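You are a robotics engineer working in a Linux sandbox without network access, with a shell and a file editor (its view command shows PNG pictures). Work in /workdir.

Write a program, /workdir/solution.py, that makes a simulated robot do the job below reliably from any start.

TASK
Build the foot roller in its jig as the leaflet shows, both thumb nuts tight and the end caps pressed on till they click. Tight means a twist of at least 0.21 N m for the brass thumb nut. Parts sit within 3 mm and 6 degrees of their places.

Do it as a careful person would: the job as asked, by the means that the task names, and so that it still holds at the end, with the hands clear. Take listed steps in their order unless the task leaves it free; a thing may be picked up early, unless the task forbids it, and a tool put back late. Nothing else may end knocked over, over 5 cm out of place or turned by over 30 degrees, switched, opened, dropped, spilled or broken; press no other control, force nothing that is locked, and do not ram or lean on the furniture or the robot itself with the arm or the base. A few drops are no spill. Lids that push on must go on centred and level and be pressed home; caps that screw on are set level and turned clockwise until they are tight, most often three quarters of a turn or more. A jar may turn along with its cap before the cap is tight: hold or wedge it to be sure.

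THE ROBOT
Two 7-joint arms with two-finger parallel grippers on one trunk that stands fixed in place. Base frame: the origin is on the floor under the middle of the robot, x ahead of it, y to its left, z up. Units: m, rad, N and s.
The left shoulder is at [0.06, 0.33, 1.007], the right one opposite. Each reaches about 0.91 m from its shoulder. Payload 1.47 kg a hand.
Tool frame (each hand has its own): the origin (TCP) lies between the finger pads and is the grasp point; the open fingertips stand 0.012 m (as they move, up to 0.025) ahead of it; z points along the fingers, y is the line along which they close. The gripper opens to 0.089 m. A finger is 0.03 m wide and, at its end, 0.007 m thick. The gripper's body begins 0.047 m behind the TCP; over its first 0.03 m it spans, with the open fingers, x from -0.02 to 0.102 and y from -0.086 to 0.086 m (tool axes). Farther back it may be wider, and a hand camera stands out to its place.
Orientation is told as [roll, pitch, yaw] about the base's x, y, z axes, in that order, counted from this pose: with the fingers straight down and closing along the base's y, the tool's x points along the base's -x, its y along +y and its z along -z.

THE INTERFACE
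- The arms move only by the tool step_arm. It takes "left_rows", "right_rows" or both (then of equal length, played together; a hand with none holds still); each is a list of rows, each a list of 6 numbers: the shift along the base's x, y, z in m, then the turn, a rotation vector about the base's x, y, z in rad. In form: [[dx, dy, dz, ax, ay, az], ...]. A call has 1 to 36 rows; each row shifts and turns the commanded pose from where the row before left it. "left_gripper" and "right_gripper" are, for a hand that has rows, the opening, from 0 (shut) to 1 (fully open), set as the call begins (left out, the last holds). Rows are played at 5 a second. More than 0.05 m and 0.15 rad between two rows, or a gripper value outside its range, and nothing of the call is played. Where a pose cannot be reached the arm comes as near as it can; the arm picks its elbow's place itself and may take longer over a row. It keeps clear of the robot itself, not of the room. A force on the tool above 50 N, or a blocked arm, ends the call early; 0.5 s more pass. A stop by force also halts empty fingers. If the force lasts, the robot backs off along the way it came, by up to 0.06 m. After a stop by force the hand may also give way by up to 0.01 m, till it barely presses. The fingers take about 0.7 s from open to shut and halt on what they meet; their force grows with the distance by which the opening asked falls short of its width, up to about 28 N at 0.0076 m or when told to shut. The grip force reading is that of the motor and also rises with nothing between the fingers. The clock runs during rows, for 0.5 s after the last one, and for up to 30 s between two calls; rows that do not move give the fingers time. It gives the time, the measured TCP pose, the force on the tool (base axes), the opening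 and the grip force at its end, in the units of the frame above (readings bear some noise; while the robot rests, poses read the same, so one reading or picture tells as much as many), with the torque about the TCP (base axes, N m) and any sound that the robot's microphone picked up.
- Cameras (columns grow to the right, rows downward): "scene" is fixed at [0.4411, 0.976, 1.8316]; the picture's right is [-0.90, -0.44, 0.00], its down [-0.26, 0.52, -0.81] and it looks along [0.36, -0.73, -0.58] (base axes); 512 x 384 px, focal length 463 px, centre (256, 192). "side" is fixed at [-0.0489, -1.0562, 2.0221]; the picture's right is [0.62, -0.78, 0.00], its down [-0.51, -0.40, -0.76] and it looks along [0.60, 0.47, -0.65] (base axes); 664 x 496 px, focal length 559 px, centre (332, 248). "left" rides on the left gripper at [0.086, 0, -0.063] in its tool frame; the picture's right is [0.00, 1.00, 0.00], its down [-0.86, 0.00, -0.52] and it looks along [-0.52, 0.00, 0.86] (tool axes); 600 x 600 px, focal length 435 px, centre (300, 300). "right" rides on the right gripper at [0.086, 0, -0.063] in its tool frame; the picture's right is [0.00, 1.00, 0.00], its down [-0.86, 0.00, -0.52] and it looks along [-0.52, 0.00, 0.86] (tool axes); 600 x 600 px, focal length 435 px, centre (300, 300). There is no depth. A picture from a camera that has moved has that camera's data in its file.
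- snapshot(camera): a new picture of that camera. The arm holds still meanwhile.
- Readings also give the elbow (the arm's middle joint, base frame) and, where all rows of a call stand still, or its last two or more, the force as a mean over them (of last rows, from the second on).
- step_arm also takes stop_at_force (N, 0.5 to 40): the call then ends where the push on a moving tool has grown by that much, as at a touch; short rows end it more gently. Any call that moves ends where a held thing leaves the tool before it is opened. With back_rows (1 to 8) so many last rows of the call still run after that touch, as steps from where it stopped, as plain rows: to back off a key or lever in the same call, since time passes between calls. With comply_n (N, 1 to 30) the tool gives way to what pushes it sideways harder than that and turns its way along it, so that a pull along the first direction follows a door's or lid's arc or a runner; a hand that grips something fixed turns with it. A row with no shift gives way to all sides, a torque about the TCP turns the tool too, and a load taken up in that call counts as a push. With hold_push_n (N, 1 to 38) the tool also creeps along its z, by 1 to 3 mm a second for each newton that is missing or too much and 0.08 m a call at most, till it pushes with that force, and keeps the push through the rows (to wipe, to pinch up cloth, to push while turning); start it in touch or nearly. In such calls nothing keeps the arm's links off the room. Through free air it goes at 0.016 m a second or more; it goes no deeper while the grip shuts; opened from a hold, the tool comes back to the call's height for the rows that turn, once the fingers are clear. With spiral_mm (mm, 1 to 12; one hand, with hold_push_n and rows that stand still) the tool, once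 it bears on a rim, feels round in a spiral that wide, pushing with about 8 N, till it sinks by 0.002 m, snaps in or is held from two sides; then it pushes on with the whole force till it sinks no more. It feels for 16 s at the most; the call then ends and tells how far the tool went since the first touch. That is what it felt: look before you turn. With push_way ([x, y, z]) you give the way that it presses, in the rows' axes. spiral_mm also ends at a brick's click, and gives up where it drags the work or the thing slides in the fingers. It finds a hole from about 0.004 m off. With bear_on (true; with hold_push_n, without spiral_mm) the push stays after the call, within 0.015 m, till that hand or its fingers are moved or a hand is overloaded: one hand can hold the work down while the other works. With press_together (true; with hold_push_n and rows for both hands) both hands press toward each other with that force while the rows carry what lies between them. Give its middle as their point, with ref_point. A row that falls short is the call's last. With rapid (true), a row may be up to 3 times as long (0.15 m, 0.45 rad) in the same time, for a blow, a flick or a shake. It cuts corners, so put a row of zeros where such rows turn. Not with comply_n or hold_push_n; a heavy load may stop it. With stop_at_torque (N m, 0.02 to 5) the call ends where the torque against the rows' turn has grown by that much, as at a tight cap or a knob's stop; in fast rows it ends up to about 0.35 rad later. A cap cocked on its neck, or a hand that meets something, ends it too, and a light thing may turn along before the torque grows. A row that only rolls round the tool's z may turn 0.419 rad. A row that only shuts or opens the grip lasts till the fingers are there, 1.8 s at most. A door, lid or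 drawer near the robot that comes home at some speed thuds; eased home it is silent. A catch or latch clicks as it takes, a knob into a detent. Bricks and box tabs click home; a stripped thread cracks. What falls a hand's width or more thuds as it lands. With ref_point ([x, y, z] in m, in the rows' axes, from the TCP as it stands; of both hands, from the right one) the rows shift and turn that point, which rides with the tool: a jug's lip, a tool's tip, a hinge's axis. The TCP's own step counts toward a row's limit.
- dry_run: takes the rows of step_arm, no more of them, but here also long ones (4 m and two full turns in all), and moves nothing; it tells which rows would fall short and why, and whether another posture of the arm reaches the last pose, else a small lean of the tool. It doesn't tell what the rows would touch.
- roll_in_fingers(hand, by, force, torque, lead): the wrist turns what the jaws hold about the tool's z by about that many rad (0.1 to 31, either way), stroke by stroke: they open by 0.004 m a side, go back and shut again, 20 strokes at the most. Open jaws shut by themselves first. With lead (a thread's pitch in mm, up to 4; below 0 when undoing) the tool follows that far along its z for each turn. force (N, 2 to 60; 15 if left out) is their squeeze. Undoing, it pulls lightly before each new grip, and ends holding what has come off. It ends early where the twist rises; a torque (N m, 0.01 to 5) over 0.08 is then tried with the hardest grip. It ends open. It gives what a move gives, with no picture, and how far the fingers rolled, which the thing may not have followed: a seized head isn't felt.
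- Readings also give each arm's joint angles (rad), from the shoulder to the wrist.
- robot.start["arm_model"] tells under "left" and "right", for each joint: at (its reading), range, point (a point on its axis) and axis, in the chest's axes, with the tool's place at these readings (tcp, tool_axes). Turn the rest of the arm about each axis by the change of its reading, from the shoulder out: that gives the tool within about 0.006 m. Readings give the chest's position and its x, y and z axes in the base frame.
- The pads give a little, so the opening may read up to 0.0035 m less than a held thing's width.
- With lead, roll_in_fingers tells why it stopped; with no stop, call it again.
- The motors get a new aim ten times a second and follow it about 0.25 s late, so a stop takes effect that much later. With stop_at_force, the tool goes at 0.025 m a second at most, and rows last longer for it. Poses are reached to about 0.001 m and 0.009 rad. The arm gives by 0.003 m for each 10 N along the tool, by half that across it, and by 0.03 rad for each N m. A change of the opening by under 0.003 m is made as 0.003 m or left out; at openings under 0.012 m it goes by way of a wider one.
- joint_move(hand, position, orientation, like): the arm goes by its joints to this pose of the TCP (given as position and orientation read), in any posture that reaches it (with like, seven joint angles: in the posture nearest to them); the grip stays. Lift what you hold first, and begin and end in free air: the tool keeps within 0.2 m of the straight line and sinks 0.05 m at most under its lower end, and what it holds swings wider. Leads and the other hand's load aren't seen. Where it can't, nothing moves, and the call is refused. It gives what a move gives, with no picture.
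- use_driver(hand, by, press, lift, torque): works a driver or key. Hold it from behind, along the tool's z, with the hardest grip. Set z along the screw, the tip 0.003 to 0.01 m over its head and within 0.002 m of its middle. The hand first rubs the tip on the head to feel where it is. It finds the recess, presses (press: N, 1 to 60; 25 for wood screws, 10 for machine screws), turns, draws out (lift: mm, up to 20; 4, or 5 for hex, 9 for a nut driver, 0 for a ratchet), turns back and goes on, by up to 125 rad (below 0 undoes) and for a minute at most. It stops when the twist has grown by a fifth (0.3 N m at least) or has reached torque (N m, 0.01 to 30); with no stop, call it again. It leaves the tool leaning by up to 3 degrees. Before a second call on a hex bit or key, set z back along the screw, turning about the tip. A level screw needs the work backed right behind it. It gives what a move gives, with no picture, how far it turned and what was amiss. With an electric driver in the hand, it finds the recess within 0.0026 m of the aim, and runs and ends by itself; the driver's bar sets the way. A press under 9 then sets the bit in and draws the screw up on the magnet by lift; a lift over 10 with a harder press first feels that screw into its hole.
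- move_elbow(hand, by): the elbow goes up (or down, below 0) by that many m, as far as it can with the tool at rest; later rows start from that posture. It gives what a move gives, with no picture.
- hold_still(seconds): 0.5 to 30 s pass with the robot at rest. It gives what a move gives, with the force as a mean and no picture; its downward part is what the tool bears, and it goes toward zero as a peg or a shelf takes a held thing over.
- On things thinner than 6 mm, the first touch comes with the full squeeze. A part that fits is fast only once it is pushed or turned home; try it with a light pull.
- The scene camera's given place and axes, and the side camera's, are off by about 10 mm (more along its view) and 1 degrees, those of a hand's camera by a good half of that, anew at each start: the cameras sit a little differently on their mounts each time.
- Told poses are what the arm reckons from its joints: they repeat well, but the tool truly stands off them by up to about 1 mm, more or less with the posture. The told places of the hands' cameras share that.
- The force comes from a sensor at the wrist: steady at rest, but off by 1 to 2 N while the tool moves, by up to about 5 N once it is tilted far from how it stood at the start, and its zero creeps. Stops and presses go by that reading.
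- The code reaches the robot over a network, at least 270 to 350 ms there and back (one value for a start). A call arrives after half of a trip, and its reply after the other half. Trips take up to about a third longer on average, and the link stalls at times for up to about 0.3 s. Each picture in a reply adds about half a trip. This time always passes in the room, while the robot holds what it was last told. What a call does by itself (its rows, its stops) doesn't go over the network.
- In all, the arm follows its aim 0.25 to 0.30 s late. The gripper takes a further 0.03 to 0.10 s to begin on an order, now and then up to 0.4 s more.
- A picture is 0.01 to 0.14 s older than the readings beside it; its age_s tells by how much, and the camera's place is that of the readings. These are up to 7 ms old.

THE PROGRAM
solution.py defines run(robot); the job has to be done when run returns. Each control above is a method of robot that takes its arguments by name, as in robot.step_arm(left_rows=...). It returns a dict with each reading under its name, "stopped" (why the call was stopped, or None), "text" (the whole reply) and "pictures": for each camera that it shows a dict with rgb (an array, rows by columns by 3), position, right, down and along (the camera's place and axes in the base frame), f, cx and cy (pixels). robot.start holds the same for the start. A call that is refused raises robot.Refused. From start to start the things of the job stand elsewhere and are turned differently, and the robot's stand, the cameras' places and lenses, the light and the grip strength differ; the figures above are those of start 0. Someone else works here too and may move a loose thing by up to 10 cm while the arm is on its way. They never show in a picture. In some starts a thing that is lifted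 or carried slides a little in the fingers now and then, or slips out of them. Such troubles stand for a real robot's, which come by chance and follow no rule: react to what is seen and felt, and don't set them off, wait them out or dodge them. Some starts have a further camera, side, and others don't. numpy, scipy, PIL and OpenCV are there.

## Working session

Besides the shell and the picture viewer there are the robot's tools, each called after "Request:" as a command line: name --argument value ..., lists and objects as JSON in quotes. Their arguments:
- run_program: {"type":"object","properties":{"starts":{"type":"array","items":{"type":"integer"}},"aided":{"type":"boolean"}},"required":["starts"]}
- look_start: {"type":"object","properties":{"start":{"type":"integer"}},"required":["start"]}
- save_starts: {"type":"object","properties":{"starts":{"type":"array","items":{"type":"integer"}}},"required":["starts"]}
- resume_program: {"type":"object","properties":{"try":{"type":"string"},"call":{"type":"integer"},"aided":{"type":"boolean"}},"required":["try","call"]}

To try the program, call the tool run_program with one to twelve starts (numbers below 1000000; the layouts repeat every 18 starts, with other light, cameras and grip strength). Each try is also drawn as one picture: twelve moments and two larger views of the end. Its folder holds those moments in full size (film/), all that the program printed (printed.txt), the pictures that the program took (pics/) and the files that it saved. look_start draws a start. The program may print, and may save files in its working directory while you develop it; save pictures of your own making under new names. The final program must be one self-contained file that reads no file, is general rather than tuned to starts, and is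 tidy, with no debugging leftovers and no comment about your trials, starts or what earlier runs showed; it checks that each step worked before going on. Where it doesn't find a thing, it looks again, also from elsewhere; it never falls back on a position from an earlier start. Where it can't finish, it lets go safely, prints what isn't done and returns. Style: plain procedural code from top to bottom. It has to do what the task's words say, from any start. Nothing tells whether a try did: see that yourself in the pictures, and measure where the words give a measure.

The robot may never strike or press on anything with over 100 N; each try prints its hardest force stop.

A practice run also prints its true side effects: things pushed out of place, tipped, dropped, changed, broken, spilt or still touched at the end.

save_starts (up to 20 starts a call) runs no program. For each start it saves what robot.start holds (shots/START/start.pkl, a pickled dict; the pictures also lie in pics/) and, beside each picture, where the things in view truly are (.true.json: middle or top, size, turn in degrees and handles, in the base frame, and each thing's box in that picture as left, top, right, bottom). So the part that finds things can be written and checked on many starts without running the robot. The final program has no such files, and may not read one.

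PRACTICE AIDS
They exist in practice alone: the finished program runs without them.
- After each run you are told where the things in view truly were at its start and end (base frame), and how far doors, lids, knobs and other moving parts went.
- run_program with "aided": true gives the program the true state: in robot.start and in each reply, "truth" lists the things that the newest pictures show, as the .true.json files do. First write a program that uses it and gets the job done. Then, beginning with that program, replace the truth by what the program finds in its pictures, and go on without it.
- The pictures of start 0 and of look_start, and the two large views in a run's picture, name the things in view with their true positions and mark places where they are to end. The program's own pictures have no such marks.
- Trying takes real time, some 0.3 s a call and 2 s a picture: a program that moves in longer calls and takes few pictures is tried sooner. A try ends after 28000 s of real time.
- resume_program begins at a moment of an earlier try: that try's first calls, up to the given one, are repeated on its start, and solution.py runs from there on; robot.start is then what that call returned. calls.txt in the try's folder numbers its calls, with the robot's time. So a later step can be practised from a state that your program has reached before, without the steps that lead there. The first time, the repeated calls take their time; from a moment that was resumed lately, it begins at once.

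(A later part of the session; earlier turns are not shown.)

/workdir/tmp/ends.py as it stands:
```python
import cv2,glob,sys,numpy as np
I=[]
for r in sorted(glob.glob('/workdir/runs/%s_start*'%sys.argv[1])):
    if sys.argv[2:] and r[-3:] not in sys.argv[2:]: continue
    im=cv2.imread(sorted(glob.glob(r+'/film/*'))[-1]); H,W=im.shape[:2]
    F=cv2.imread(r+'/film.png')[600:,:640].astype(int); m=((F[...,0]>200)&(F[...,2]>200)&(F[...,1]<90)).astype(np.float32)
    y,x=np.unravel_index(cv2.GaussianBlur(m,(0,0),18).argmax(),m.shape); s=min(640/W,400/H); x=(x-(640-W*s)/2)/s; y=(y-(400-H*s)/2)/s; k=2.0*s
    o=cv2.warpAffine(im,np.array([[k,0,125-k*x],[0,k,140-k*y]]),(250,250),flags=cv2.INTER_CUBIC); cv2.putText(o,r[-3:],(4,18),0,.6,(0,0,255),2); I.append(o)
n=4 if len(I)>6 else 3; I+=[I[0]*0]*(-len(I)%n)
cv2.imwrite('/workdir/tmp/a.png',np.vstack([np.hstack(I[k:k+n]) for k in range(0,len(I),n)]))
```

Request:
run_program --starts '[176,177,178,179,180,181,182,183,184,185,186,187]'

```text
start 176: the program ran to its end; ended at 1587 s after 791 calls; force stops 0; side effects: none; picture: runs/036_start176/film.png
truly, at the start (base frame, m): ribbed roller middle [0.459, 0.303, 0.764], turned -171.0 degrees; studded roller middle [0.604, 0.238, 0.768], turned 159.0 degrees; studded roller middle [0.505, -0.438, 0.768], turned -117.0 degrees; ribbed roller middle [0.51, 0.098, 0.768], turned -90.0 degrees; studded roller middle [0.528, -0.299, 0.768], turned -90.0 degrees; jade roller middle [0.532, 0.281, 0.768], turned -36.0 degrees; jade roller middle [0.614, 0.167, 0.768], turned 47.0 degrees; studded roller middle [0.515, -0.584, 0.759], turned -173.0 degrees; ribbed roller middle [0.62, 0.322, 0.768], turned -75.0 degrees; studded roller middle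 [0.528, -0.37, 0.768], turned -90.0 degrees; studded roller middle [0.51, 0.169, 0.768], turned -90.0 degrees; ribbed roller middle [0.586, 0.098, 0.768], turned -90.0 degrees; side bar middle [0.614, -0.464, 0.757], turned -106.0 degrees; brass thumb nut middle [0.458, -0.299, 0.758], turned 90.0 degrees; black end cap middle [0.437, -0.421, 0.757], turned 111.0 degrees; brass thumb nut middle [0.458, -0.37, 0.758], turned 90.0 degrees
truly, at the end (base frame, m): ribbed roller middle [0.58, -0.031, 0.863], turned 179.0 degrees; studded roller middle [0.58, -0.077, 0.863], turned 117.0 degrees; studded roller middle [0.58, -0.169, 0.825], turned -50.0 degrees; ribbed roller middle [0.58, -0.169, 0.787], turned -92.0 degrees; studded roller middle [0.58, -0.078, 0.787], turned -83.0 degrees; jade roller middle [0.581, -0.123, 0.825], turned -96.0 degrees; jade roller middle [0.58, -0.077, 0.825], turned 11.0 degrees; studded roller middle [0.581, -0.124, 0.863], turned -88.0 degrees; ribbed roller middle [0.58, -0.17, 0.863], turned -112.0 degrees; studded roller middle [0.58, -0.124, 0.787], turned -57.0 degrees; studded roller middle [0.581, -0.032, 0.825], turned -89.0 degrees; ribbed roller middle [0.581, -0.031, 0.787], turned -86.0 degrees; side bar middle [0.581, -0.1, 0.893], turned -90.0 degrees; brass thumb nut middle [0.581, -0.032, 0.91], turned 122.0 degrees; brass thumb nut middle [0.58, -0.17, 0.91], turned 118.0 degrees; side bar board middle [0.54, -0.405, 0.744], turned -90.0 degrees
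The foot roller is built.

start 177: the program ran to its end; ended at 1680 s after 822 calls; force stops 0; side effects: none; picture: runs/036_start177/film.png
truly, at the start (base frame, m): ribbed roller middle [0.652, 0.361, 0.768], turned -90.0 degrees; studded roller middle [0.746, 0.29, 0.768], turned -12.0 degrees; studded roller middle [0.678, -0.391, 0.768], turned -90.0 degrees; ribbed roller middle [0.652, 0.148, 0.768], turned -90.0 degrees; studded roller middle [0.678, -0.249, 0.768], turned -90.0 degrees; jade roller middle [0.662, 0.294, 0.768], turned -19.0 degrees; jade roller middle [0.715, 0.209, 0.768], turned 167.0 degrees; studded roller middle [0.678, -0.462, 0.768], turned -90.0 degrees; ribbed roller middle [0.728, 0.361, 0.768], turned -90.0 degrees; studded roller middle [0.678, -0.32, 0.768], turned -90.0 degrees; studded roller middle [0.652, 0.219, 0.768], turned -90.0 degrees; ribbed roller middle [0.728, 0.148, 0.768], turned -90.0 degrees; side bar middle [0.774, -0.331, 0.757], turned 104.0 degrees; brass thumb nut middle [0.608, -0.249, 0.758], turned 90.0 degrees; black end cap middle [0.608, -0.391, 0.757], turned 90.0 degrees; brass thumb nut middle [0.608, -0.32, 0.758], turned 90.0 degrees
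truly, at the end (base frame, m): ribbed roller middle [0.73, -0.12, 0.863], turned -163.0 degrees; studded roller middle [0.731, -0.027, 0.863], turned -70.0 degrees; studded roller middle [0.73, -0.119, 0.825], turned -62.0 degrees; ribbed roller middle [0.729, -0.119, 0.787], turned -93.0 degrees; studded roller middle [0.73, -0.028, 0.787], turned -76.0 degrees; jade roller middle [0.729, -0.074, 0.825], turned -32.0 degrees; jade roller middle [0.731, -0.027, 0.825], turned 119.0 degrees; studded roller middle [0.729, -0.074, 0.863], turned -19.0 degrees; ribbed roller middle [0.73, 0.019, 0.863], turned -169.0 degrees; studded roller middle [0.73, -0.074, 0.787], turned -42.0 degrees; studded roller middle [0.73, 0.019, 0.825], turned -129.0 degrees; ribbed roller middle [0.73, 0.019, 0.787], turned -135.0 degrees; side bar middle [0.73, -0.05, 0.893], turned -90.0 degrees; brass thumb nut middle [0.73, 0.019, 0.91], turned 91.0 degrees; black end cap middle [0.73, -0.027, 0.909], turned 126.0 degrees; brass thumb nut middle [0.73, -0.119, 0.91], turned 100.0 degrees
The foot roller is built.

start 178: the program ran to its end; ended at 1736 s after 856 calls; force stops 0; side effects: none; picture: runs/036_start178/film.png
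truly, at the start (base frame, m): ribbed roller middle [0.552, 0.261, 0.768], turned -90.0 degrees; studded roller middle [0.706, 0.173, 0.759], turned 85.0 degrees; studded roller middle [0.578, -0.491, 0.768], turned -90.0 degrees; ribbed roller middle [0.552, 0.048, 0.768], turned -90.0 degrees; studded roller middle [0.578, -0.349, 0.768], turned -90.0 degrees; jade roller middle [0.552, 0.19, 0.768], turned -90.0 degrees; jade roller middle [0.628, 0.119, 0.768], turned -90.0 degrees; studded roller middle [0.578, -0.562, 0.768], turned -90.0 degrees; ribbed roller middle [0.628, 0.261, 0.768], turned -90.0 degrees; studded roller middle [0.578, -0.42, 0.768], turned -90.0 degrees; studded roller middle [0.552, 0.119, 0.768], turned -90.0 degrees; ribbed roller middle [0.628, 0.048, 0.768], turned -90.0 degrees; side bar middle [0.66, -0.455, 0.757], turned -90.0 degrees; brass thumb nut middle [0.508, -0.349, 0.758], turned 90.0 degrees; black end cap middle [0.5, -0.521, 0.757], turned -157.0 degrees; brass thumb nut middle [0.508, -0.42, 0.758], turned 90.0 degrees
truly, at the end (base frame, m): ribbed roller middle [0.63, -0.22, 0.863], turned -84.0 degrees; studded roller middle [0.63, -0.127, 0.863], turned -14.0 degrees; studded roller middle [0.63, -0.219, 0.825], turned -11.0 degrees; ribbed roller middle [0.63, -0.219, 0.787], turned -100.0 degrees; studded roller middle [0.631, -0.128, 0.787], turned -58.0 degrees; jade roller middle [0.631, -0.173, 0.825], turned -101.0 degrees; jade roller middle [0.63, -0.127, 0.825], turned -130.0 degrees; studded roller middle [0.631, -0.174, 0.863], turned -15.0 degrees; ribbed roller middle [0.632, -0.082, 0.863], turned -134.0 degrees; studded roller middle [0.63, -0.174, 0.787], turned 37.0 degrees; studded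 roller middle [0.631, -0.082, 0.825], turned -99.0 degrees; ribbed roller middle [0.631, -0.081, 0.787], turned -111.0 degrees; side bar middle [0.631, -0.15, 0.893], turned -90.0 degrees; brass thumb nut middle [0.631, -0.082, 0.91], turned 106.0 degrees; brass thumb nut middle [0.63, -0.22, 0.91], turned 99.0 degrees; side bar board middle [0.59, -0.455, 0.744], turned -90.0 degrees
The foot roller is built.

start 179: the program ran to its end; ended at 1828 s after 962 calls; force stops 0; side effects: none; picture: runs/036_start179/film.png
truly, at the start (base frame, m): ribbed roller middle [0.58, 0.348, 0.768], turned 107.0 degrees; studded roller middle [0.685, 0.293, 0.768], turned -36.0 degrees; studded roller middle [0.628, -0.391, 0.768], turned -90.0 degrees; ribbed roller middle [0.599, 0.143, 0.768], turned -89.0 degrees; studded roller middle [0.628, -0.249, 0.768], turned -90.0 degrees; jade roller middle [0.596, 0.285, 0.768], turned -89.0 degrees; jade roller middle [0.709, 0.202, 0.768], turned 92.0 degrees; studded roller middle [0.614, -0.535, 0.759], turned -2.0 degrees; ribbed roller middle [0.683, 0.361, 0.768], turned 2.0 degrees; studded roller middle [0.628, -0.32, 0.768], turned -90.0 degrees; studded roller middle [0.598, 0.214, 0.768], turned -89.0 degrees; ribbed roller middle [0.675, 0.145, 0.768], turned -89.0 degrees; side bar middle [0.71, -0.355, 0.757], turned -90.0 degrees; brass thumb nut middle [0.558, -0.249, 0.758], turned 90.0 degrees; black end cap middle [0.558, -0.391, 0.757], turned 90.0 degrees; brass thumb nut middle [0.558, -0.32, 0.758], turned 90.0 degrees
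truly, at the end (base frame, m): ribbed roller middle [0.68, -0.12, 0.787], turned 119.0 degrees; studded roller middle [0.68, 0.018, 0.825], turned -99.0 degrees; studded roller middle [0.68, -0.028, 0.863], turned -11.0 degrees; ribbed roller middle [0.68, -0.12, 0.863], turned -157.0 degrees; studded roller middle [0.68, -0.028, 0.787], turned -70.0 degrees; jade roller middle [0.68, -0.074, 0.825], turned -142.0 degrees; jade roller middle [0.68, -0.027, 0.825], turned 48.0 degrees; studded roller middle [0.68, -0.074, 0.863], turned -159.0 degrees; ribbed roller middle [0.679, 0.018, 0.787], turned -84.0 degrees; studded roller middle [0.679, -0.073, 0.787], turned -61.0 degrees; studded roller middle [0.68, -0.119, 0.825], turned -154.0 degrees; ribbed roller middle [0.68, 0.018, 0.863], turned -145.0 degrees; side bar middle [0.68, -0.05, 0.893], turned -91.0 degrees; brass thumb nut middle [0.68, 0.018, 0.91], turned 91.0 degrees; black end cap middle [0.68, -0.028, 0.909], turned 128.0 degrees; brass thumb nut middle [0.68, -0.12, 0.91], turned 88.0 degrees
The foot roller is built.

start 180: the program ran to its end; ended at 1607 s after 822 calls; force stops 0; side effects: none; picture: runs/036_start180/film.png
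truly, at the start (base frame, m): ribbed roller middle [0.648, 0.2, 0.768], turned -81.0 degrees; studded roller middle [0.734, 0.142, 0.768], turned -81.0 degrees; studded roller middle [0.678, -0.541, 0.768], turned -90.0 degrees; ribbed roller middle [0.682, -0.011, 0.768], turned -81.0 degrees; studded roller middle [0.678, -0.399, 0.768], turned -90.0 degrees; jade roller middle [0.628, 0.129, 0.768], turned -136.0 degrees; jade roller middle [0.764, 0.067, 0.768], turned -168.0 degrees; studded roller middle [0.678, -0.612, 0.768], turned -90.0 degrees; ribbed roller middle [0.705, 0.201, 0.768], turned 94.0 degrees; studded roller middle [0.678, -0.47, 0.768], turned -90.0 degrees; studded roller middle [0.671, 0.06, 0.768], turned -81.0 degrees; ribbed roller middle [0.757, 0.001, 0.768], turned -81.0 degrees; side bar middle [0.76, -0.505, 0.757], turned -90.0 degrees; brass thumb nut middle [0.608, -0.399, 0.758], turned 90.0 degrees; black end cap middle [0.587, -0.522, 0.757], turned 134.0 degrees; brass thumb nut middle [0.608, -0.47, 0.758], turned 90.0 degrees
truly, at the end (base frame, m): ribbed roller middle [0.731, -0.27, 0.863], turned -59.0 degrees; studded roller middle [0.731, -0.178, 0.863], turned -50.0 degrees; studded roller middle [0.731, -0.27, 0.825], turned -78.0 degrees; ribbed roller middle [0.731, -0.132, 0.787], turned -30.0 degrees; studded roller middle [0.731, -0.178, 0.787], turned -49.0 degrees; jade roller middle [0.73, -0.224, 0.825], turned -120.0 degrees; jade roller middle [0.731, -0.178, 0.825], turned -129.0 degrees; studded roller middle [0.73, -0.224, 0.863], turned -4.0 degrees; ribbed roller middle [0.731, -0.132, 0.863], turned 42.0 degrees; studded roller middle [0.731, -0.224, 0.787], turned -28.0 degrees; studded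 roller middle [0.731, -0.132, 0.825], turned -75.0 degrees; ribbed roller middle [0.731, -0.27, 0.787], turned -65.0 degrees; side bar middle [0.73, -0.201, 0.893], turned -90.0 degrees; brass thumb nut middle [0.731, -0.132, 0.91], turned 107.0 degrees; brass thumb nut middle [0.731, -0.27, 0.91], turned 124.0 degrees; side bar board middle [0.69, -0.505, 0.744], turned -90.0 degrees
The foot roller is built.

start 181: the program ran to its end; ended at 1770 s after 869 calls; force stops 0; side effects: none; picture: runs/036_start181/film.png
truly, at the start (base frame, m): ribbed roller middle [0.652, 0.211, 0.768], turned -90.0 degrees; studded roller middle [0.728, 0.14, 0.768], turned -90.0 degrees; studded roller middle [0.678, -0.541, 0.768], turned -90.0 degrees; ribbed roller middle [0.652, -0.002, 0.768], turned -90.0 degrees; studded roller middle [0.678, -0.399, 0.768], turned -90.0 degrees; jade roller middle [0.652, 0.14, 0.768], turned -90.0 degrees; jade roller middle [0.796, 0.09, 0.759], turned 103.0 degrees; studded roller middle [0.657, -0.611, 0.768], turned -168.0 degrees; ribbed roller middle [0.751, 0.197, 0.768], turned -177.0 degrees; studded roller middle [0.678, -0.47, 0.768], turned -90.0 degrees; studded roller middle [0.652, 0.069, 0.768], turned -90.0 degrees; ribbed roller middle [0.728, -0.002, 0.768], turned -90.0 degrees; side bar middle [0.76, -0.505, 0.757], turned -90.0 degrees; brass thumb nut middle [0.608, -0.399, 0.758], turned 90.0 degrees; black end cap middle [0.611, -0.523, 0.757], turned -103.0 degrees; brass thumb nut middle [0.608, -0.47, 0.758], turned 90.0 degrees
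truly, at the end (base frame, m): ribbed roller middle [0.731, -0.27, 0.863], turned -128.0 degrees; studded roller middle [0.731, -0.178, 0.863], turned -76.0 degrees; studded roller middle [0.731, -0.269, 0.825], turned -48.0 degrees; ribbed roller middle [0.731, -0.27, 0.787], turned 171.0 degrees; studded roller middle [0.731, -0.177, 0.787], turned -18.0 degrees; jade roller middle [0.731, -0.223, 0.825], turned -89.0 degrees; jade roller middle [0.731, -0.177, 0.825], turned 63.0 degrees; studded roller middle [0.731, -0.224, 0.863], turned -81.0 degrees; ribbed roller middle [0.731, -0.131, 0.863], turned 77.0 degrees; studded roller middle [0.731, -0.224, 0.787], turned 37.0 degrees; studded roller middle [0.731, -0.131, 0.825], turned -112.0 degrees; ribbed roller middle [0.731, -0.132, 0.787], turned -58.0 degrees; side bar middle [0.732, -0.201, 0.893], turned -90.0 degrees; brass thumb nut middle [0.731, -0.132, 0.91], turned 97.0 degrees; black end cap middle [0.731, -0.178, 0.909], turned -67.0 degrees; brass thumb nut middle [0.731, -0.27, 0.91], turned 98.0 degrees
The foot roller is built.

start 182: the program ran to its end; ended at 1571 s after 782 calls; force stops 0; side effects: none; picture: runs/036_start182/film.png
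truly, at the start (base frame, m): ribbed roller middle [0.505, 0.305, 0.768], turned -91.0 degrees; studded roller middle [0.565, 0.243, 0.768], turned -125.0 degrees; studded roller middle [0.528, -0.441, 0.768], turned -90.0 degrees; ribbed roller middle [0.5, 0.092, 0.768], turned -91.0 degrees; studded roller middle [0.528, -0.299, 0.768], turned -90.0 degrees; jade roller middle [0.503, 0.234, 0.768], turned -91.0 degrees; jade roller middle [0.595, 0.15, 0.768], turned 58.0 degrees; studded roller middle [0.523, -0.502, 0.768], turned -156.0 degrees; ribbed roller middle [0.581, 0.304, 0.768], turned -91.0 degrees; studded roller middle [0.528, -0.37, 0.768], turned -90.0 degrees; studded roller middle [0.502, 0.163, 0.768], turned -91.0 degrees; ribbed roller middle [0.576, 0.091, 0.768], turned -91.0 degrees; side bar middle [0.61, -0.405, 0.757], turned -90.0 degrees; brass thumb nut middle [0.458, -0.299, 0.758], turned 90.0 degrees; black end cap middle [0.458, -0.441, 0.757], turned 90.0 degrees; brass thumb nut middle [0.458, -0.37, 0.758], turned 90.0 degrees
truly, at the end (base frame, m): ribbed roller middle [0.579, -0.169, 0.863], turned -142.0 degrees; studded roller middle [0.58, -0.077, 0.863], turned -174.0 degrees; studded roller middle [0.579, -0.17, 0.825], turned 29.0 degrees; ribbed roller middle [0.579, -0.169, 0.787], turned -118.0 degrees; studded roller middle [0.58, -0.078, 0.787], turned -88.0 degrees; jade roller middle [0.579, -0.124, 0.825], turned 169.0 degrees; jade roller middle [0.58, -0.078, 0.825], turned 19.0 degrees; studded roller middle [0.579, -0.123, 0.863], turned -82.0 degrees; ribbed roller middle [0.581, -0.031, 0.863], turned 164.0 degrees; studded roller middle [0.579, -0.124, 0.787], turned 36.0 degrees; studded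 roller middle [0.58, -0.032, 0.825], turned -101.0 degrees; ribbed roller middle [0.579, -0.032, 0.787], turned -100.0 degrees; side bar middle [0.579, -0.1, 0.893], turned -91.0 degrees; brass thumb nut middle [0.58, -0.031, 0.91], turned 109.0 degrees; brass thumb nut middle [0.58, -0.169, 0.91], turned 97.0 degrees; side bar board middle [0.54, -0.405, 0.744], turned -90.0 degrees
The foot roller is built.

start 183: the program ran to its end; ended at 1923 s after 996 calls; force stops 0; side effects: none; picture: runs/036_start183/film.png
truly, at the start (base frame, m): ribbed roller middle [0.592, 0.27, 0.768], turned -88.0 degrees; studded roller middle [0.673, 0.119, 0.768], turned 32.0 degrees; studded roller middle [0.628, -0.491, 0.768], turned -90.0 degrees; ribbed roller middle [0.6, 0.057, 0.768], turned -88.0 degrees; studded roller middle [0.628, -0.349, 0.768], turned -90.0 degrees; jade roller middle [0.531, 0.194, 0.759], turned -108.0 degrees; jade roller middle [0.745, 0.132, 0.759], turned 151.0 degrees; studded roller middle [0.628, -0.562, 0.768], turned -90.0 degrees; ribbed roller middle [0.665, 0.203, 0.768], turned 42.0 degrees; studded roller middle [0.628, -0.42, 0.768], turned -90.0 degrees; studded roller middle [0.597, 0.128, 0.768], turned -88.0 degrees; ribbed roller middle [0.691, 0.048, 0.768], turned 136.0 degrees; side bar middle [0.702, -0.564, 0.757], turned -82.0 degrees; brass thumb nut middle [0.558, -0.349, 0.758], turned 90.0 degrees; black end cap middle [0.558, -0.491, 0.757], turned 90.0 degrees; brass thumb nut middle [0.558, -0.42, 0.758], turned 90.0 degrees
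truly, at the end (base frame, m): ribbed roller middle [0.681, -0.219, 0.863], turned -84.0 degrees; studded roller middle [0.681, -0.081, 0.825], turned 15.0 degrees; studded roller middle [0.68, -0.219, 0.825], turned -64.0 degrees; ribbed roller middle [0.68, -0.219, 0.787], turned -81.0 degrees; studded roller middle [0.681, -0.127, 0.787], turned -21.0 degrees; jade roller middle [0.68, -0.172, 0.825], turned 101.0 degrees; jade roller middle [0.681, -0.127, 0.825], turned 105.0 degrees; studded roller middle [0.681, -0.173, 0.863], turned -13.0 degrees; ribbed roller middle [0.681, -0.081, 0.863], turned 1.0 degrees; studded roller middle [0.681, -0.173, 0.787], turned -63.0 degrees; studded roller middle [0.681, -0.127, 0.863], turned -131.0 degrees; ribbed roller middle [0.681, -0.081, 0.787], turned 136.0 degrees; side bar middle [0.681, -0.151, 0.893], turned -90.0 degrees; brass thumb nut middle [0.681, -0.081, 0.91], turned 101.0 degrees; black end cap middle [0.681, -0.127, 0.909], turned 123.0 degrees; brass thumb nut middle [0.68, -0.219, 0.91], turned -66.0 degrees
The foot roller is built.

start 184: the program ran to its end; ended at 1626 s after 828 calls; force stops 0; side effects: none; picture: runs/036_start184/film.png
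truly, at the start (base frame, m): ribbed roller middle [0.496, 0.213, 0.768], turned -90.0 degrees; studded roller middle [0.598, 0.156, 0.768], turned -170.0 degrees; studded roller middle [0.528, -0.541, 0.768], turned -90.0 degrees; ribbed roller middle [0.496, 0.0, 0.768], turned -90.0 degrees; studded roller middle [0.528, -0.399, 0.768], turned -90.0 degrees; jade roller middle [0.516, 0.142, 0.768], turned -180.0 degrees; jade roller middle [0.572, 0.071, 0.768], turned -90.0 degrees; studded roller middle [0.528, -0.612, 0.768], turned -90.0 degrees; ribbed roller middle [0.572, 0.213, 0.768], turned -90.0 degrees; studded roller middle [0.528, -0.47, 0.768], turned -90.0 degrees; studded roller middle [0.496, 0.071, 0.768], turned -90.0 degrees; ribbed roller middle [0.572, 0.0, 0.768], turned -90.0 degrees; side bar middle [0.61, -0.505, 0.757], turned -90.0 degrees; brass thumb nut middle [0.458, -0.399, 0.758], turned 90.0 degrees; black end cap middle [0.458, -0.541, 0.757], turned 90.0 degrees; brass thumb nut middle [0.458, -0.47, 0.758], turned 90.0 degrees
truly, at the end (base frame, m): ribbed roller middle [0.579, -0.27, 0.863], turned -119.0 degrees; studded roller middle [0.579, -0.178, 0.863], turned 156.0 degrees; studded roller middle [0.579, -0.269, 0.825], turned -119.0 degrees; ribbed roller middle [0.579, -0.27, 0.787], turned 174.0 degrees; studded roller middle [0.58, -0.178, 0.787], turned -36.0 degrees; jade roller middle [0.579, -0.223, 0.825], turned 136.0 degrees; jade roller middle [0.58, -0.178, 0.825], turned -133.0 degrees; studded roller middle [0.579, -0.223, 0.863], turned 15.0 degrees; ribbed roller middle [0.58, -0.132, 0.863], turned -98.0 degrees; studded roller middle [0.579, -0.223, 0.787], turned -23.0 degrees; studded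 roller middle [0.58, -0.132, 0.825], turned -124.0 degrees; ribbed roller middle [0.579, -0.132, 0.787], turned -133.0 degrees; side bar middle [0.58, -0.2, 0.893], turned -90.0 degrees; brass thumb nut middle [0.58, -0.132, 0.91], turned 77.0 degrees; black end cap middle [0.58, -0.178, 0.909], turned 131.0 degrees; brass thumb nut middle [0.579, -0.27, 0.91], turned 96.0 degrees
The foot roller is built.

start 185: the program ran to its end; ended at 1707 s after 860 calls; force stops 0; side effects: none; picture: runs/036_start185/film.png
truly, at the start (base frame, m): ribbed roller middle [0.662, 0.41, 0.768], turned -94.0 degrees; studded roller middle [0.786, 0.285, 0.763], turned 98.0 degrees; studded roller middle [0.678, -0.351, 0.768], turned -21.0 degrees; ribbed roller middle [0.649, 0.198, 0.768], turned -94.0 degrees; studded roller middle [0.678, -0.199, 0.768], turned -90.0 degrees; jade roller middle [0.658, 0.339, 0.768], turned -94.0 degrees; jade roller middle [0.729, 0.264, 0.768], turned -94.0 degrees; studded roller middle [0.66, -0.444, 0.768], turned 173.0 degrees; ribbed roller middle [0.75, 0.35, 0.768], turned 132.0 degrees; studded roller middle [0.678, -0.27, 0.768], turned -90.0 degrees; studded roller middle [0.653, 0.269, 0.768], turned -94.0 degrees; ribbed roller middle [0.725, 0.193, 0.768], turned -94.0 degrees; side bar middle [0.76, -0.305, 0.757], turned -90.0 degrees; brass thumb nut middle [0.608, -0.199, 0.758], turned 90.0 degrees; black end cap middle [0.608, -0.341, 0.757], turned 90.0 degrees; brass thumb nut middle [0.608, -0.27, 0.758], turned 90.0 degrees
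truly, at the end (base frame, m): ribbed roller middle [0.731, -0.068, 0.863], turned -153.0 degrees; studded roller middle [0.731, 0.023, 0.863], turned 49.0 degrees; studded roller middle [0.731, -0.068, 0.825], turned 46.0 degrees; ribbed roller middle [0.73, -0.069, 0.787], turned -133.0 degrees; studded roller middle [0.731, 0.023, 0.787], turned -28.0 degrees; jade roller middle [0.731, -0.023, 0.825], turned 158.0 degrees; jade roller middle [0.731, 0.024, 0.825], turned -169.0 degrees; studded roller middle [0.731, -0.023, 0.863], turned -116.0 degrees; ribbed roller middle [0.731, 0.07, 0.863], turned 107.0 degrees; studded roller middle [0.731, -0.023, 0.787], turned -28.0 degrees; studded roller middle [0.731, 0.069, 0.825], turned -117.0 degrees; ribbed roller middle [0.731, 0.069, 0.787], turned -172.0 degrees; side bar middle [0.73, 0.001, 0.893], turned -90.0 degrees; brass thumb nut middle [0.731, 0.069, 0.91], turned 91.0 degrees; brass thumb nut middle [0.731, -0.069, 0.91], turned 86.0 degrees
The foot roller is built.

start 186: the program ran to its end; ended at 1838 s after 931 calls; force stops 0; side effects: none; picture: runs/036_start186/film.png
truly, at the start (base frame, m): ribbed roller middle [0.589, 0.353, 0.768], turned -102.0 degrees; studded roller middle [0.674, 0.339, 0.768], turned -89.0 degrees; studded roller middle [0.628, -0.341, 0.768], turned -90.0 degrees; ribbed roller middle [0.6, 0.196, 0.768], turned -89.0 degrees; studded roller middle [0.628, -0.199, 0.768], turned -90.0 degrees; jade roller middle [0.676, 0.398, 0.768], turned 20.0 degrees; jade roller middle [0.675, 0.268, 0.768], turned -89.0 degrees; studded roller middle [0.681, -0.434, 0.768], turned -93.0 degrees; ribbed roller middle [0.732, 0.302,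 0.759], turned 87.0 degrees; studded roller middle [0.628, -0.27, 0.768], turned -90.0 degrees; studded roller middle [0.599, 0.267, 0.768], turned -89.0 degrees; ribbed roller middle [0.702, 0.199, 0.768], turned -3.0 degrees; side bar middle [0.72, -0.279, 0.757], turned -78.0 degrees; brass thumb nut middle [0.558, -0.199, 0.758], turned 90.0 degrees; black end cap middle [0.558, -0.341, 0.757], turned 90.0 degrees; brass thumb nut middle [0.558, -0.27, 0.758], turned 90.0 degrees
truly, at the end (base frame, m): ribbed roller middle [0.68, -0.069, 0.863], turned -151.0 degrees; studded roller middle [0.68, 0.022, 0.863], turned -160.0 degrees; studded roller middle [0.68, -0.07, 0.825], turned -40.0 degrees; ribbed roller middle [0.68, -0.07, 0.787], turned -27.0 degrees; studded roller middle [0.681, 0.023, 0.787], turned -75.0 degrees; jade roller middle [0.681, -0.024, 0.825], turned -86.0 degrees; jade roller middle [0.68, 0.022, 0.825], turned 179.0 degrees; studded roller middle [0.681, -0.024, 0.863], turned -27.0 degrees; ribbed roller middle [0.682, 0.068, 0.863], turned 28.0 degrees; studded roller middle [0.681, -0.024, 0.787], turned -55.0 degrees; studded roller middle [0.681, 0.069, 0.825], turned -53.0 degrees; ribbed roller middle [0.681, 0.068, 0.787], turned -70.0 degrees; side bar middle [0.68, -0.001, 0.893], turned -90.0 degrees; brass thumb nut middle [0.681, 0.068, 0.91], turned 88.0 degrees; black end cap middle [0.681, 0.022, 0.909], turned 122.0 degrees; brass thumb nut middle [0.68, -0.07, 0.91], turned 76.0 degrees
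The foot roller is built.

start 187: the program ran to its end; ended at 1530 s after 787 calls; force stops 0; side effects: none; picture: runs/036_start187/film.png
truly, at the start (base frame, m): ribbed roller middle [0.553, 0.303, 0.768], turned -92.0 degrees; studded roller middle [0.627, 0.23, 0.768], turned -92.0 degrees; studded roller middle [0.578, -0.441, 0.768], turned -90.0 degrees; ribbed roller middle [0.546, 0.09, 0.768], turned -92.0 degrees; studded roller middle [0.578, -0.299, 0.768], turned -90.0 degrees; jade roller middle [0.551, 0.232, 0.768], turned -92.0 degrees; jade roller middle [0.728, 0.168, 0.759], turned -107.0 degrees; studded roller middle [0.562, -0.503, 0.768], turned 13.0 degrees; ribbed roller middle [0.629, 0.301, 0.768], turned -92.0 degrees; studded roller middle [0.578, -0.37, 0.768], turned -90.0 degrees; studded roller middle [0.548, 0.161, 0.768], turned -92.0 degrees; ribbed roller middle [0.622, 0.088, 0.768], turned -92.0 degrees; side bar middle [0.66, -0.405, 0.757], turned -90.0 degrees; brass thumb nut middle [0.508, -0.299, 0.758], turned 90.0 degrees; black end cap middle [0.508, -0.441, 0.757], turned 90.0 degrees; brass thumb nut middle [0.508, -0.37, 0.758], turned 90.0 degrees
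truly, at the end (base frame, m): ribbed roller middle [0.631, -0.169, 0.863], turned -124.0 degrees; studded roller middle [0.631, -0.077, 0.863], turned -129.0 degrees; studded roller middle [0.631, -0.169, 0.825], turned -68.0 degrees; ribbed roller middle [0.631, -0.169, 0.787], turned -113.0 degrees; studded roller middle [0.63, -0.077, 0.787], turned -72.0 degrees; jade roller middle [0.63, -0.123, 0.825], turned -108.0 degrees; jade roller middle [0.63, -0.077, 0.825], turned -152.0 degrees; studded roller middle [0.631, -0.123, 0.863], turned 100.0 degrees; ribbed roller middle [0.631, -0.031, 0.863], turned -131.0 degrees; studded roller middle [0.63, -0.123, 0.787], turned -23.0 degrees; studded roller middle [0.63, -0.031, 0.825], turned -108.0 degrees; ribbed roller middle [0.631, -0.031, 0.787], turned -109.0 degrees; side bar middle [0.63, -0.099, 0.893], turned -90.0 degrees; brass thumb nut middle [0.631, -0.031, 0.91], turned 100.0 degrees; brass thumb nut middle [0.63, -0.169, 0.91], turned 107.0 degrees; side bar board middle [0.59, -0.405, 0.744], turned -90.0 degrees
The foot roller is built.
```

```bash
cd /workdir; python tmp/ends.py 036; ls runs/036_start183; cat tmp/t27.py
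```

```text
calls.txt
film
film.png
pics
printed.txt
solution.py
# torque traces in final_twist, minus the open-finger zero afterwards
import re,glob,sys,numpy as np
for f in sorted(sum((glob.glob('/workdir/runs/%s_*/log.txt'%a) for a in sys.argv[1:]),[])):
    cur=None
    for l in open(f):
        m=re.search(r'> final_twist \w+ \[(.*)\]',l)
        if m: cur=(np.array(m[1].split(),float),[]); continue
        if cur and '< final_twist' in l:
            T=np.array(cur[1]); z0,z1=T[:6,0].mean(),T[-6:,0].mean(); g=T[7:-7]
            if float(l.split('=')[1])>.1: print(f[14:26],l.split('=')[1].strip(),'grip %.0f'%g[:,1].mean(),'zero %.2f>%.2f'%(z0,z1),'n',len(g),'last',(g[-5:,0]-z1).round(2))
            cur=None
        m=re.search(r'(\S+) (\S+) (\S+) e\(.*F \[(.*?)\] Tz (\S+) w \S+ (\S+)',l)
        if cur and m:
            p=np.array(m.group(1,2,3),float); F=np.array(m[4].split(','),float)
            cur[1].append((float(m[5])+np.cross(p-cur[0],F)[2],float(m[6])))
```

View /workdir/tmp/a.png

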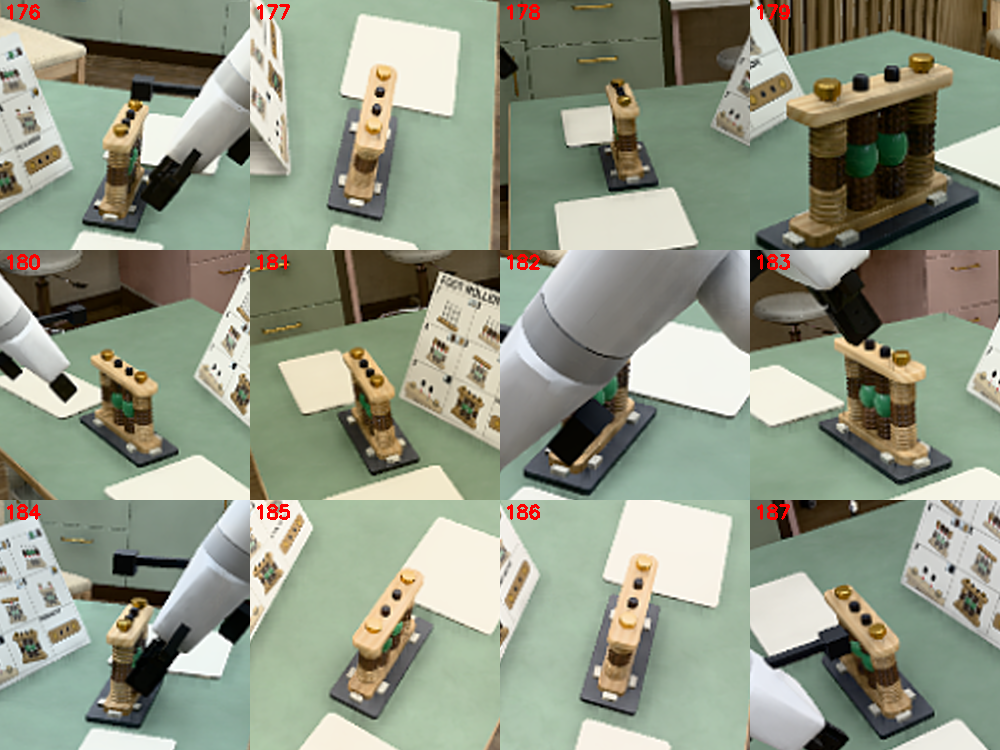

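```bash
cd /workdir && python - <<'EOF'
import cv2,numpy as np
a=[cv2.imread('runs/036_start%d/film.png'%s)[600:] for s in (182,183)]
print(a[0].shape); cv2.imwrite('tmp/a.png',np.vstack(a))
L=[l.split() for l in open('runs/036_start183/calls.txt')]
print(' '.join((l[0]+':' if l[3]!='step_arm' else '')+(l[3][:2] if l[3]!='step_arm' else '')+'%.1f'%(float(l[1])-float(p[1])) for p,l in zip(L[560:],L[561:])))
EOF
```

```text
(400, 1280, 3)
1.2 3.1 1.2 3.0 1.2 3.0 1.4 3.0 1.2 3.1 1.2 3.0 1.3 3.0 1.2 3.0 1.2 3.2 1.2 3.0 1.3 3.1 1.4 3.1 1.2 3.2 1.2 3.0 1.3 3.0 1.2 3.0 1.2 3.2 1.2 3.0 1.2 3.1 1.2 3.0 1.3 3.1 1.2 2.4 1.2 1.8 1.0 1.0 1.1 1.0 1.0 1.0 1.4 1.1 1.0 1.1 1.2 1.0 1.0 1.0 1.1 1.0 1.0 2.1 626:jo3.1 2.6 628:sn0.3 3.0 630:jo3.3 2.7 632:sn0.3 2.3 2.7 635:jo1.3 2.8 637:sn0.3 1.4 3.4 1.5 641:sn0.3 642:dr0.5 3.6 2.4 1.6 646:jo1.5 1.4 648:sn0.3 2.0 650:jo2.7 2.6 652:sn0.3 3.0 654:jo1.6 2.6 656:sn0.4 6.7 2.6 659:jo3.5 2.8 661:sn0.3 1.4 3.3 1.7 665:sn0.3 666:dr0.6 5.6 4.4 1.2 3.5 671:jo3.4 2.6 673:sn0.3 3.1 675:jo2.1 3.5 677:sn0.3 2.5 2.7 680:jo2.9 2.8 682:sn0.3 1.4 3.4 1.4 3.3 687:dr0.6 4.3 1.6 690:sn0.3 2.2 3.7 1.2 1.8 695:jo3.9 1.6 3.0 3.1 1.5 3.0 1.2 3.0 1.2 3.1 1.2 3.1 1.3 3.0 1.2 3.2 1.2 3.0 1.2 3.2 1.2 3.8 2.0 3.2 1.2 3.0 1.2 3.2 1.2 3.1 1.2 3.2 1.2 3.1 1.2 3.2 1.3 3.1 1.6 3.0 1.2 3.0 1.2 3.2 1.2 3.0 1.3 3.1 1.3 3.1 1.2 3.0 1.2 3.0 1.3 3.1 1.4 3.0 1.3 3.1 1.2 3.1 1.2 3.1 1.2 3.1 1.2 3.0 1.2 3.0 1.2 3.2 1.2 3.0 1.3 3.2 1.2 3.0 1.2 3.1 1.2 3.0 1.2 3.2 1.3 3.0 1.2 3.2 1.2 3.8 2.0 3.0 1.2 3.0 1.3 3.1 1.3 3.0 1.2 3.2 1.1 1.0 1.0 1.0 1.1 1.0 1.2 1.0 1.0 1.0 1.1 1.0 1.0 1.0 1.0 1.0 1.3 1.0 1.0 1.0 1.2 1.1 1.0 1.0 1.0 1.1 1.0 2.1 823:jo2.6 2.6 825:sn0.3 3.0 827:jo2.1 2.6 829:sn0.3 2.5 3.4 832:jo2.7 3.4 834:sn0.3 1.4 3.4 1.5 838:sn0.2 839:dr0.6 6.2 841:sn0.3 2.2 4.5 1.2 1.9 1.2 847:jo2.1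 2.4 2.9 1.0 1.0 1.0 1.0 1.1 1.0 1.0 1.1 1.0 1.0 1.0 1.0 1.4 2.8 864:jo1.9 3.4 866:sn0.3 3.1 868:jo2.1 3.4 870:sn0.3 2.9 2.6 873:jo2.1 2.6 875:sn0.3 1.4 3.4 1.2 879:sn0.3 880:dr0.6 5.7 2.0 1.6 884:jo3.1 1.5 886:sn0.3 2.2 888:jo2.9 2.6 890:sn0.3 3.1 892:jo1.4 2.6 894:sn0.3 3.4 2.8 897:jo1.8 1.8 1.2 8.0 3.4 1.2 1.2 0.9 1.6 3.2 907:jo2.1 1.5 909:sn0.3 1.8 1.1 912:jo2.5 913:sn0.3 914:jo2.0 915:sn0.3 916:jo2.5 917:sn0.3 2.3 919:jo3.1 920:jo2.7 921:sn0.3 922:jo2.7 923:sn0.3 924:jo1.6 925:sn0.2 926:jo5.6 927:jo3.4 2.8 929:sn0.3 3.0 931:jo1.8 2.6 933:sn0.3 7.5 2.7 936:jo4.2 2.9 938:sn0.3 1.4 3.4 1.2 942:dr0.4 3.4 3.8 1.3 3.7 947:jo3.6 2.6 949:sn0.3 3.1 951:jo1.5 2.6 953:sn0.3 2.6 2.6 956:jo2.3 2.9 958:sn0.3 1.4 3.4 1.2 3.3 963:jo4.6 1.6 965:sn0.4 2.4 3.5 1.5 1.8 1.4 2.0 1.4 2.0 1.4 2.1 1.4 2.7 1.2 2.0 1.4 981:jo3.3 1.6 2.9 1.0 1.0 1.0 1.0 1.0 1.1 1.0 1.0 1.4 1.7 994:jo2.7
```

View /workdir/tmp/a.png

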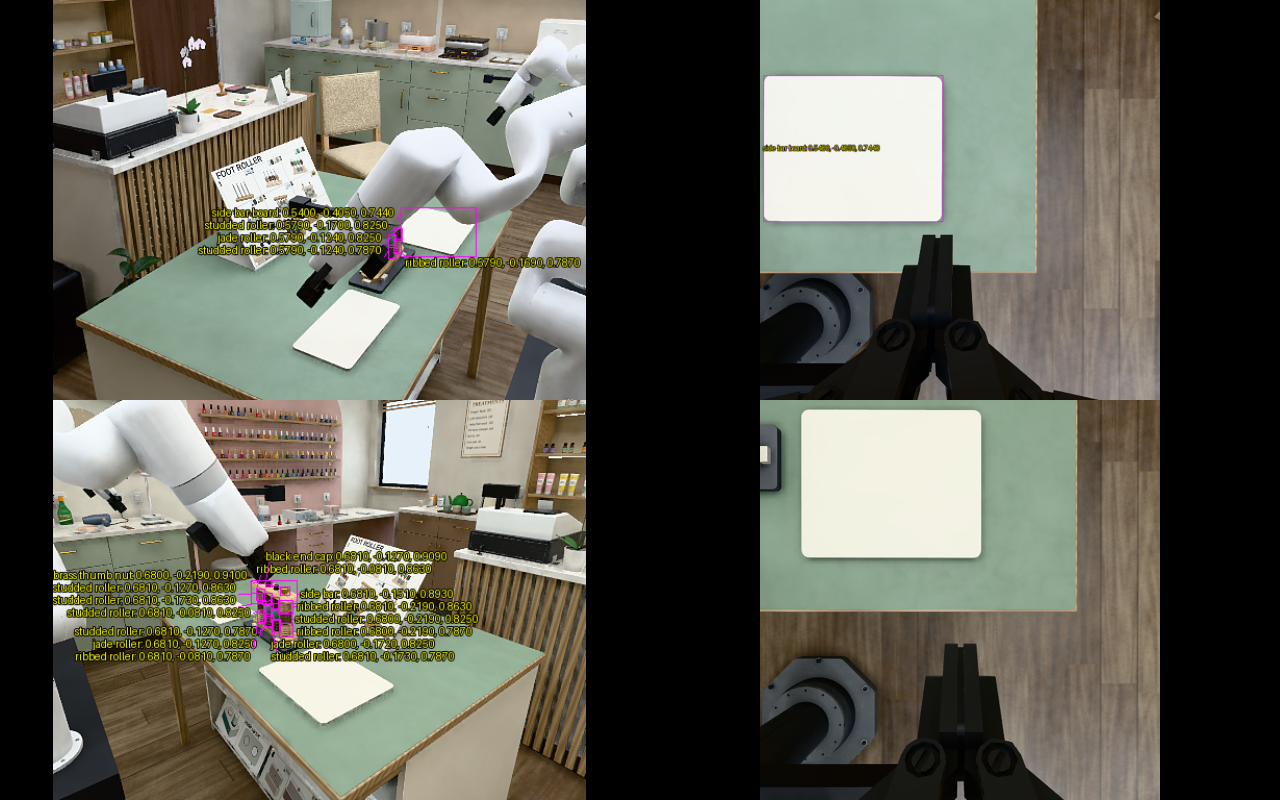

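```bash
cd /workdir && cat > tmp/t68.py <<'EOF'
# strokes per nut and steps of the final twist, from calls.txt
import glob,sys,numpy as np
for r in sorted(glob.glob('/workdir/runs/%s_start*'%sys.argv[1])):
    L=[l.split() for l in open(r+'/calls.txt')]; t=np.array([float(l[1]) for l in L]); d=np.diff(t,prepend=0)
    runs=[];cur=[]
    for l,x in zip(L,d):
        if l[3]=='step_arm': cur.append(x)
        else:
            if len(cur)>60: runs.append(np.array(cur))
            cur=[]
    out=[]
    for c in runs:
        c=c[2:-1]; k=max(i for i in range(len(c)) if c[i]>1.75 and i<len(c)-10)
        out.append('strokes %.2f last %s twist steps %d'%((k)/4,c[k-2:k+1].round(1),len(c)-k-1-14))
    print(r[-3:],' | '.join(out))
EOF
python tmp/t68.py 036; ls runs/036_start182/film runs/036_start182/pics | tail -22 | tr '\n' ' '; ls runs/036_start182/film
```

```text
176 strokes 24.00 last [3.1 1.3 3.1] twist steps 19 | strokes 24.00 last [3.1 1.2 3.1] twist steps 18
177 strokes 24.50 last [3.2 1.3 1.8] twist steps 18 | strokes 25.00 last [2.3 1.3 2.1] twist steps 3
178 strokes 24.50 last [3.2 1.3 2.1] twist steps 7 | strokes 24.50 last [3.  1.4 2.1] twist steps 23
179 strokes 24.00 last [3.1 1.2 3. ] twist steps 19 | strokes 24.00 last [3.1 1.2 3.2] twist steps 10
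180 strokes 24.50 last [3.1 1.2 2. ] twist steps 22 | strokes 24.50 last [3.3 1.3 1.9] twist steps 5
181 strokes 25.00 last [2.3 1.4 1.9] twist steps 3 | strokes 24.00 last [3.3 1.4 3.3] twist steps 18
182 strokes 24.50 last [3.3 1.2 2.3] twist steps 8 | strokes 25.00 last [3.4 1.3 2.8] twist steps 3
183 strokes 25.00 last [2.4 1.2 1.8] twist steps 3 | strokes 24.00 last [3.  1.2 3.2] twist steps 13
184 strokes 25.00 last [2.6 1.2 2.5] twist steps 19 | strokes 24.00 last [3.1 1.6 3. ] twist steps 20
185 strokes 24.00 last [3.2 1.3 3.3] twist steps 6 | strokes 30.00 last [1.2 1.1 1.9] twist steps -4
186 strokes 24.00 last [3.5 1.3 3. ] twist steps 20 | strokes 30.50 last [1.1 1.1 1.9] twist steps 16
187 strokes 25.25 last [1.2 2.2 1.8] twist steps 15 | strokes 24.00 last [3.5 1.2 3. ] twist steps 20
623_right.json 623_right.png 756_right.json 756_right.png 760_right.json 760_right.png 765_right.json 765_right.png 769_right.json 769_right.png 773_right.json 773_right.png 795_right.json 795_right.png 799_right.json 799_right.png 804_right.json 804_right.png 808_right.json 808_right.png 811_right.json 811_right.png 00_0s.png
01_47s.png
02_83s.png
03_144s.png
04_236s.png
05_374s.png
06_521s.png
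07_729s.png
08_901s.png
09_1108s.png
10_1299s.png
11_1571s.png
```

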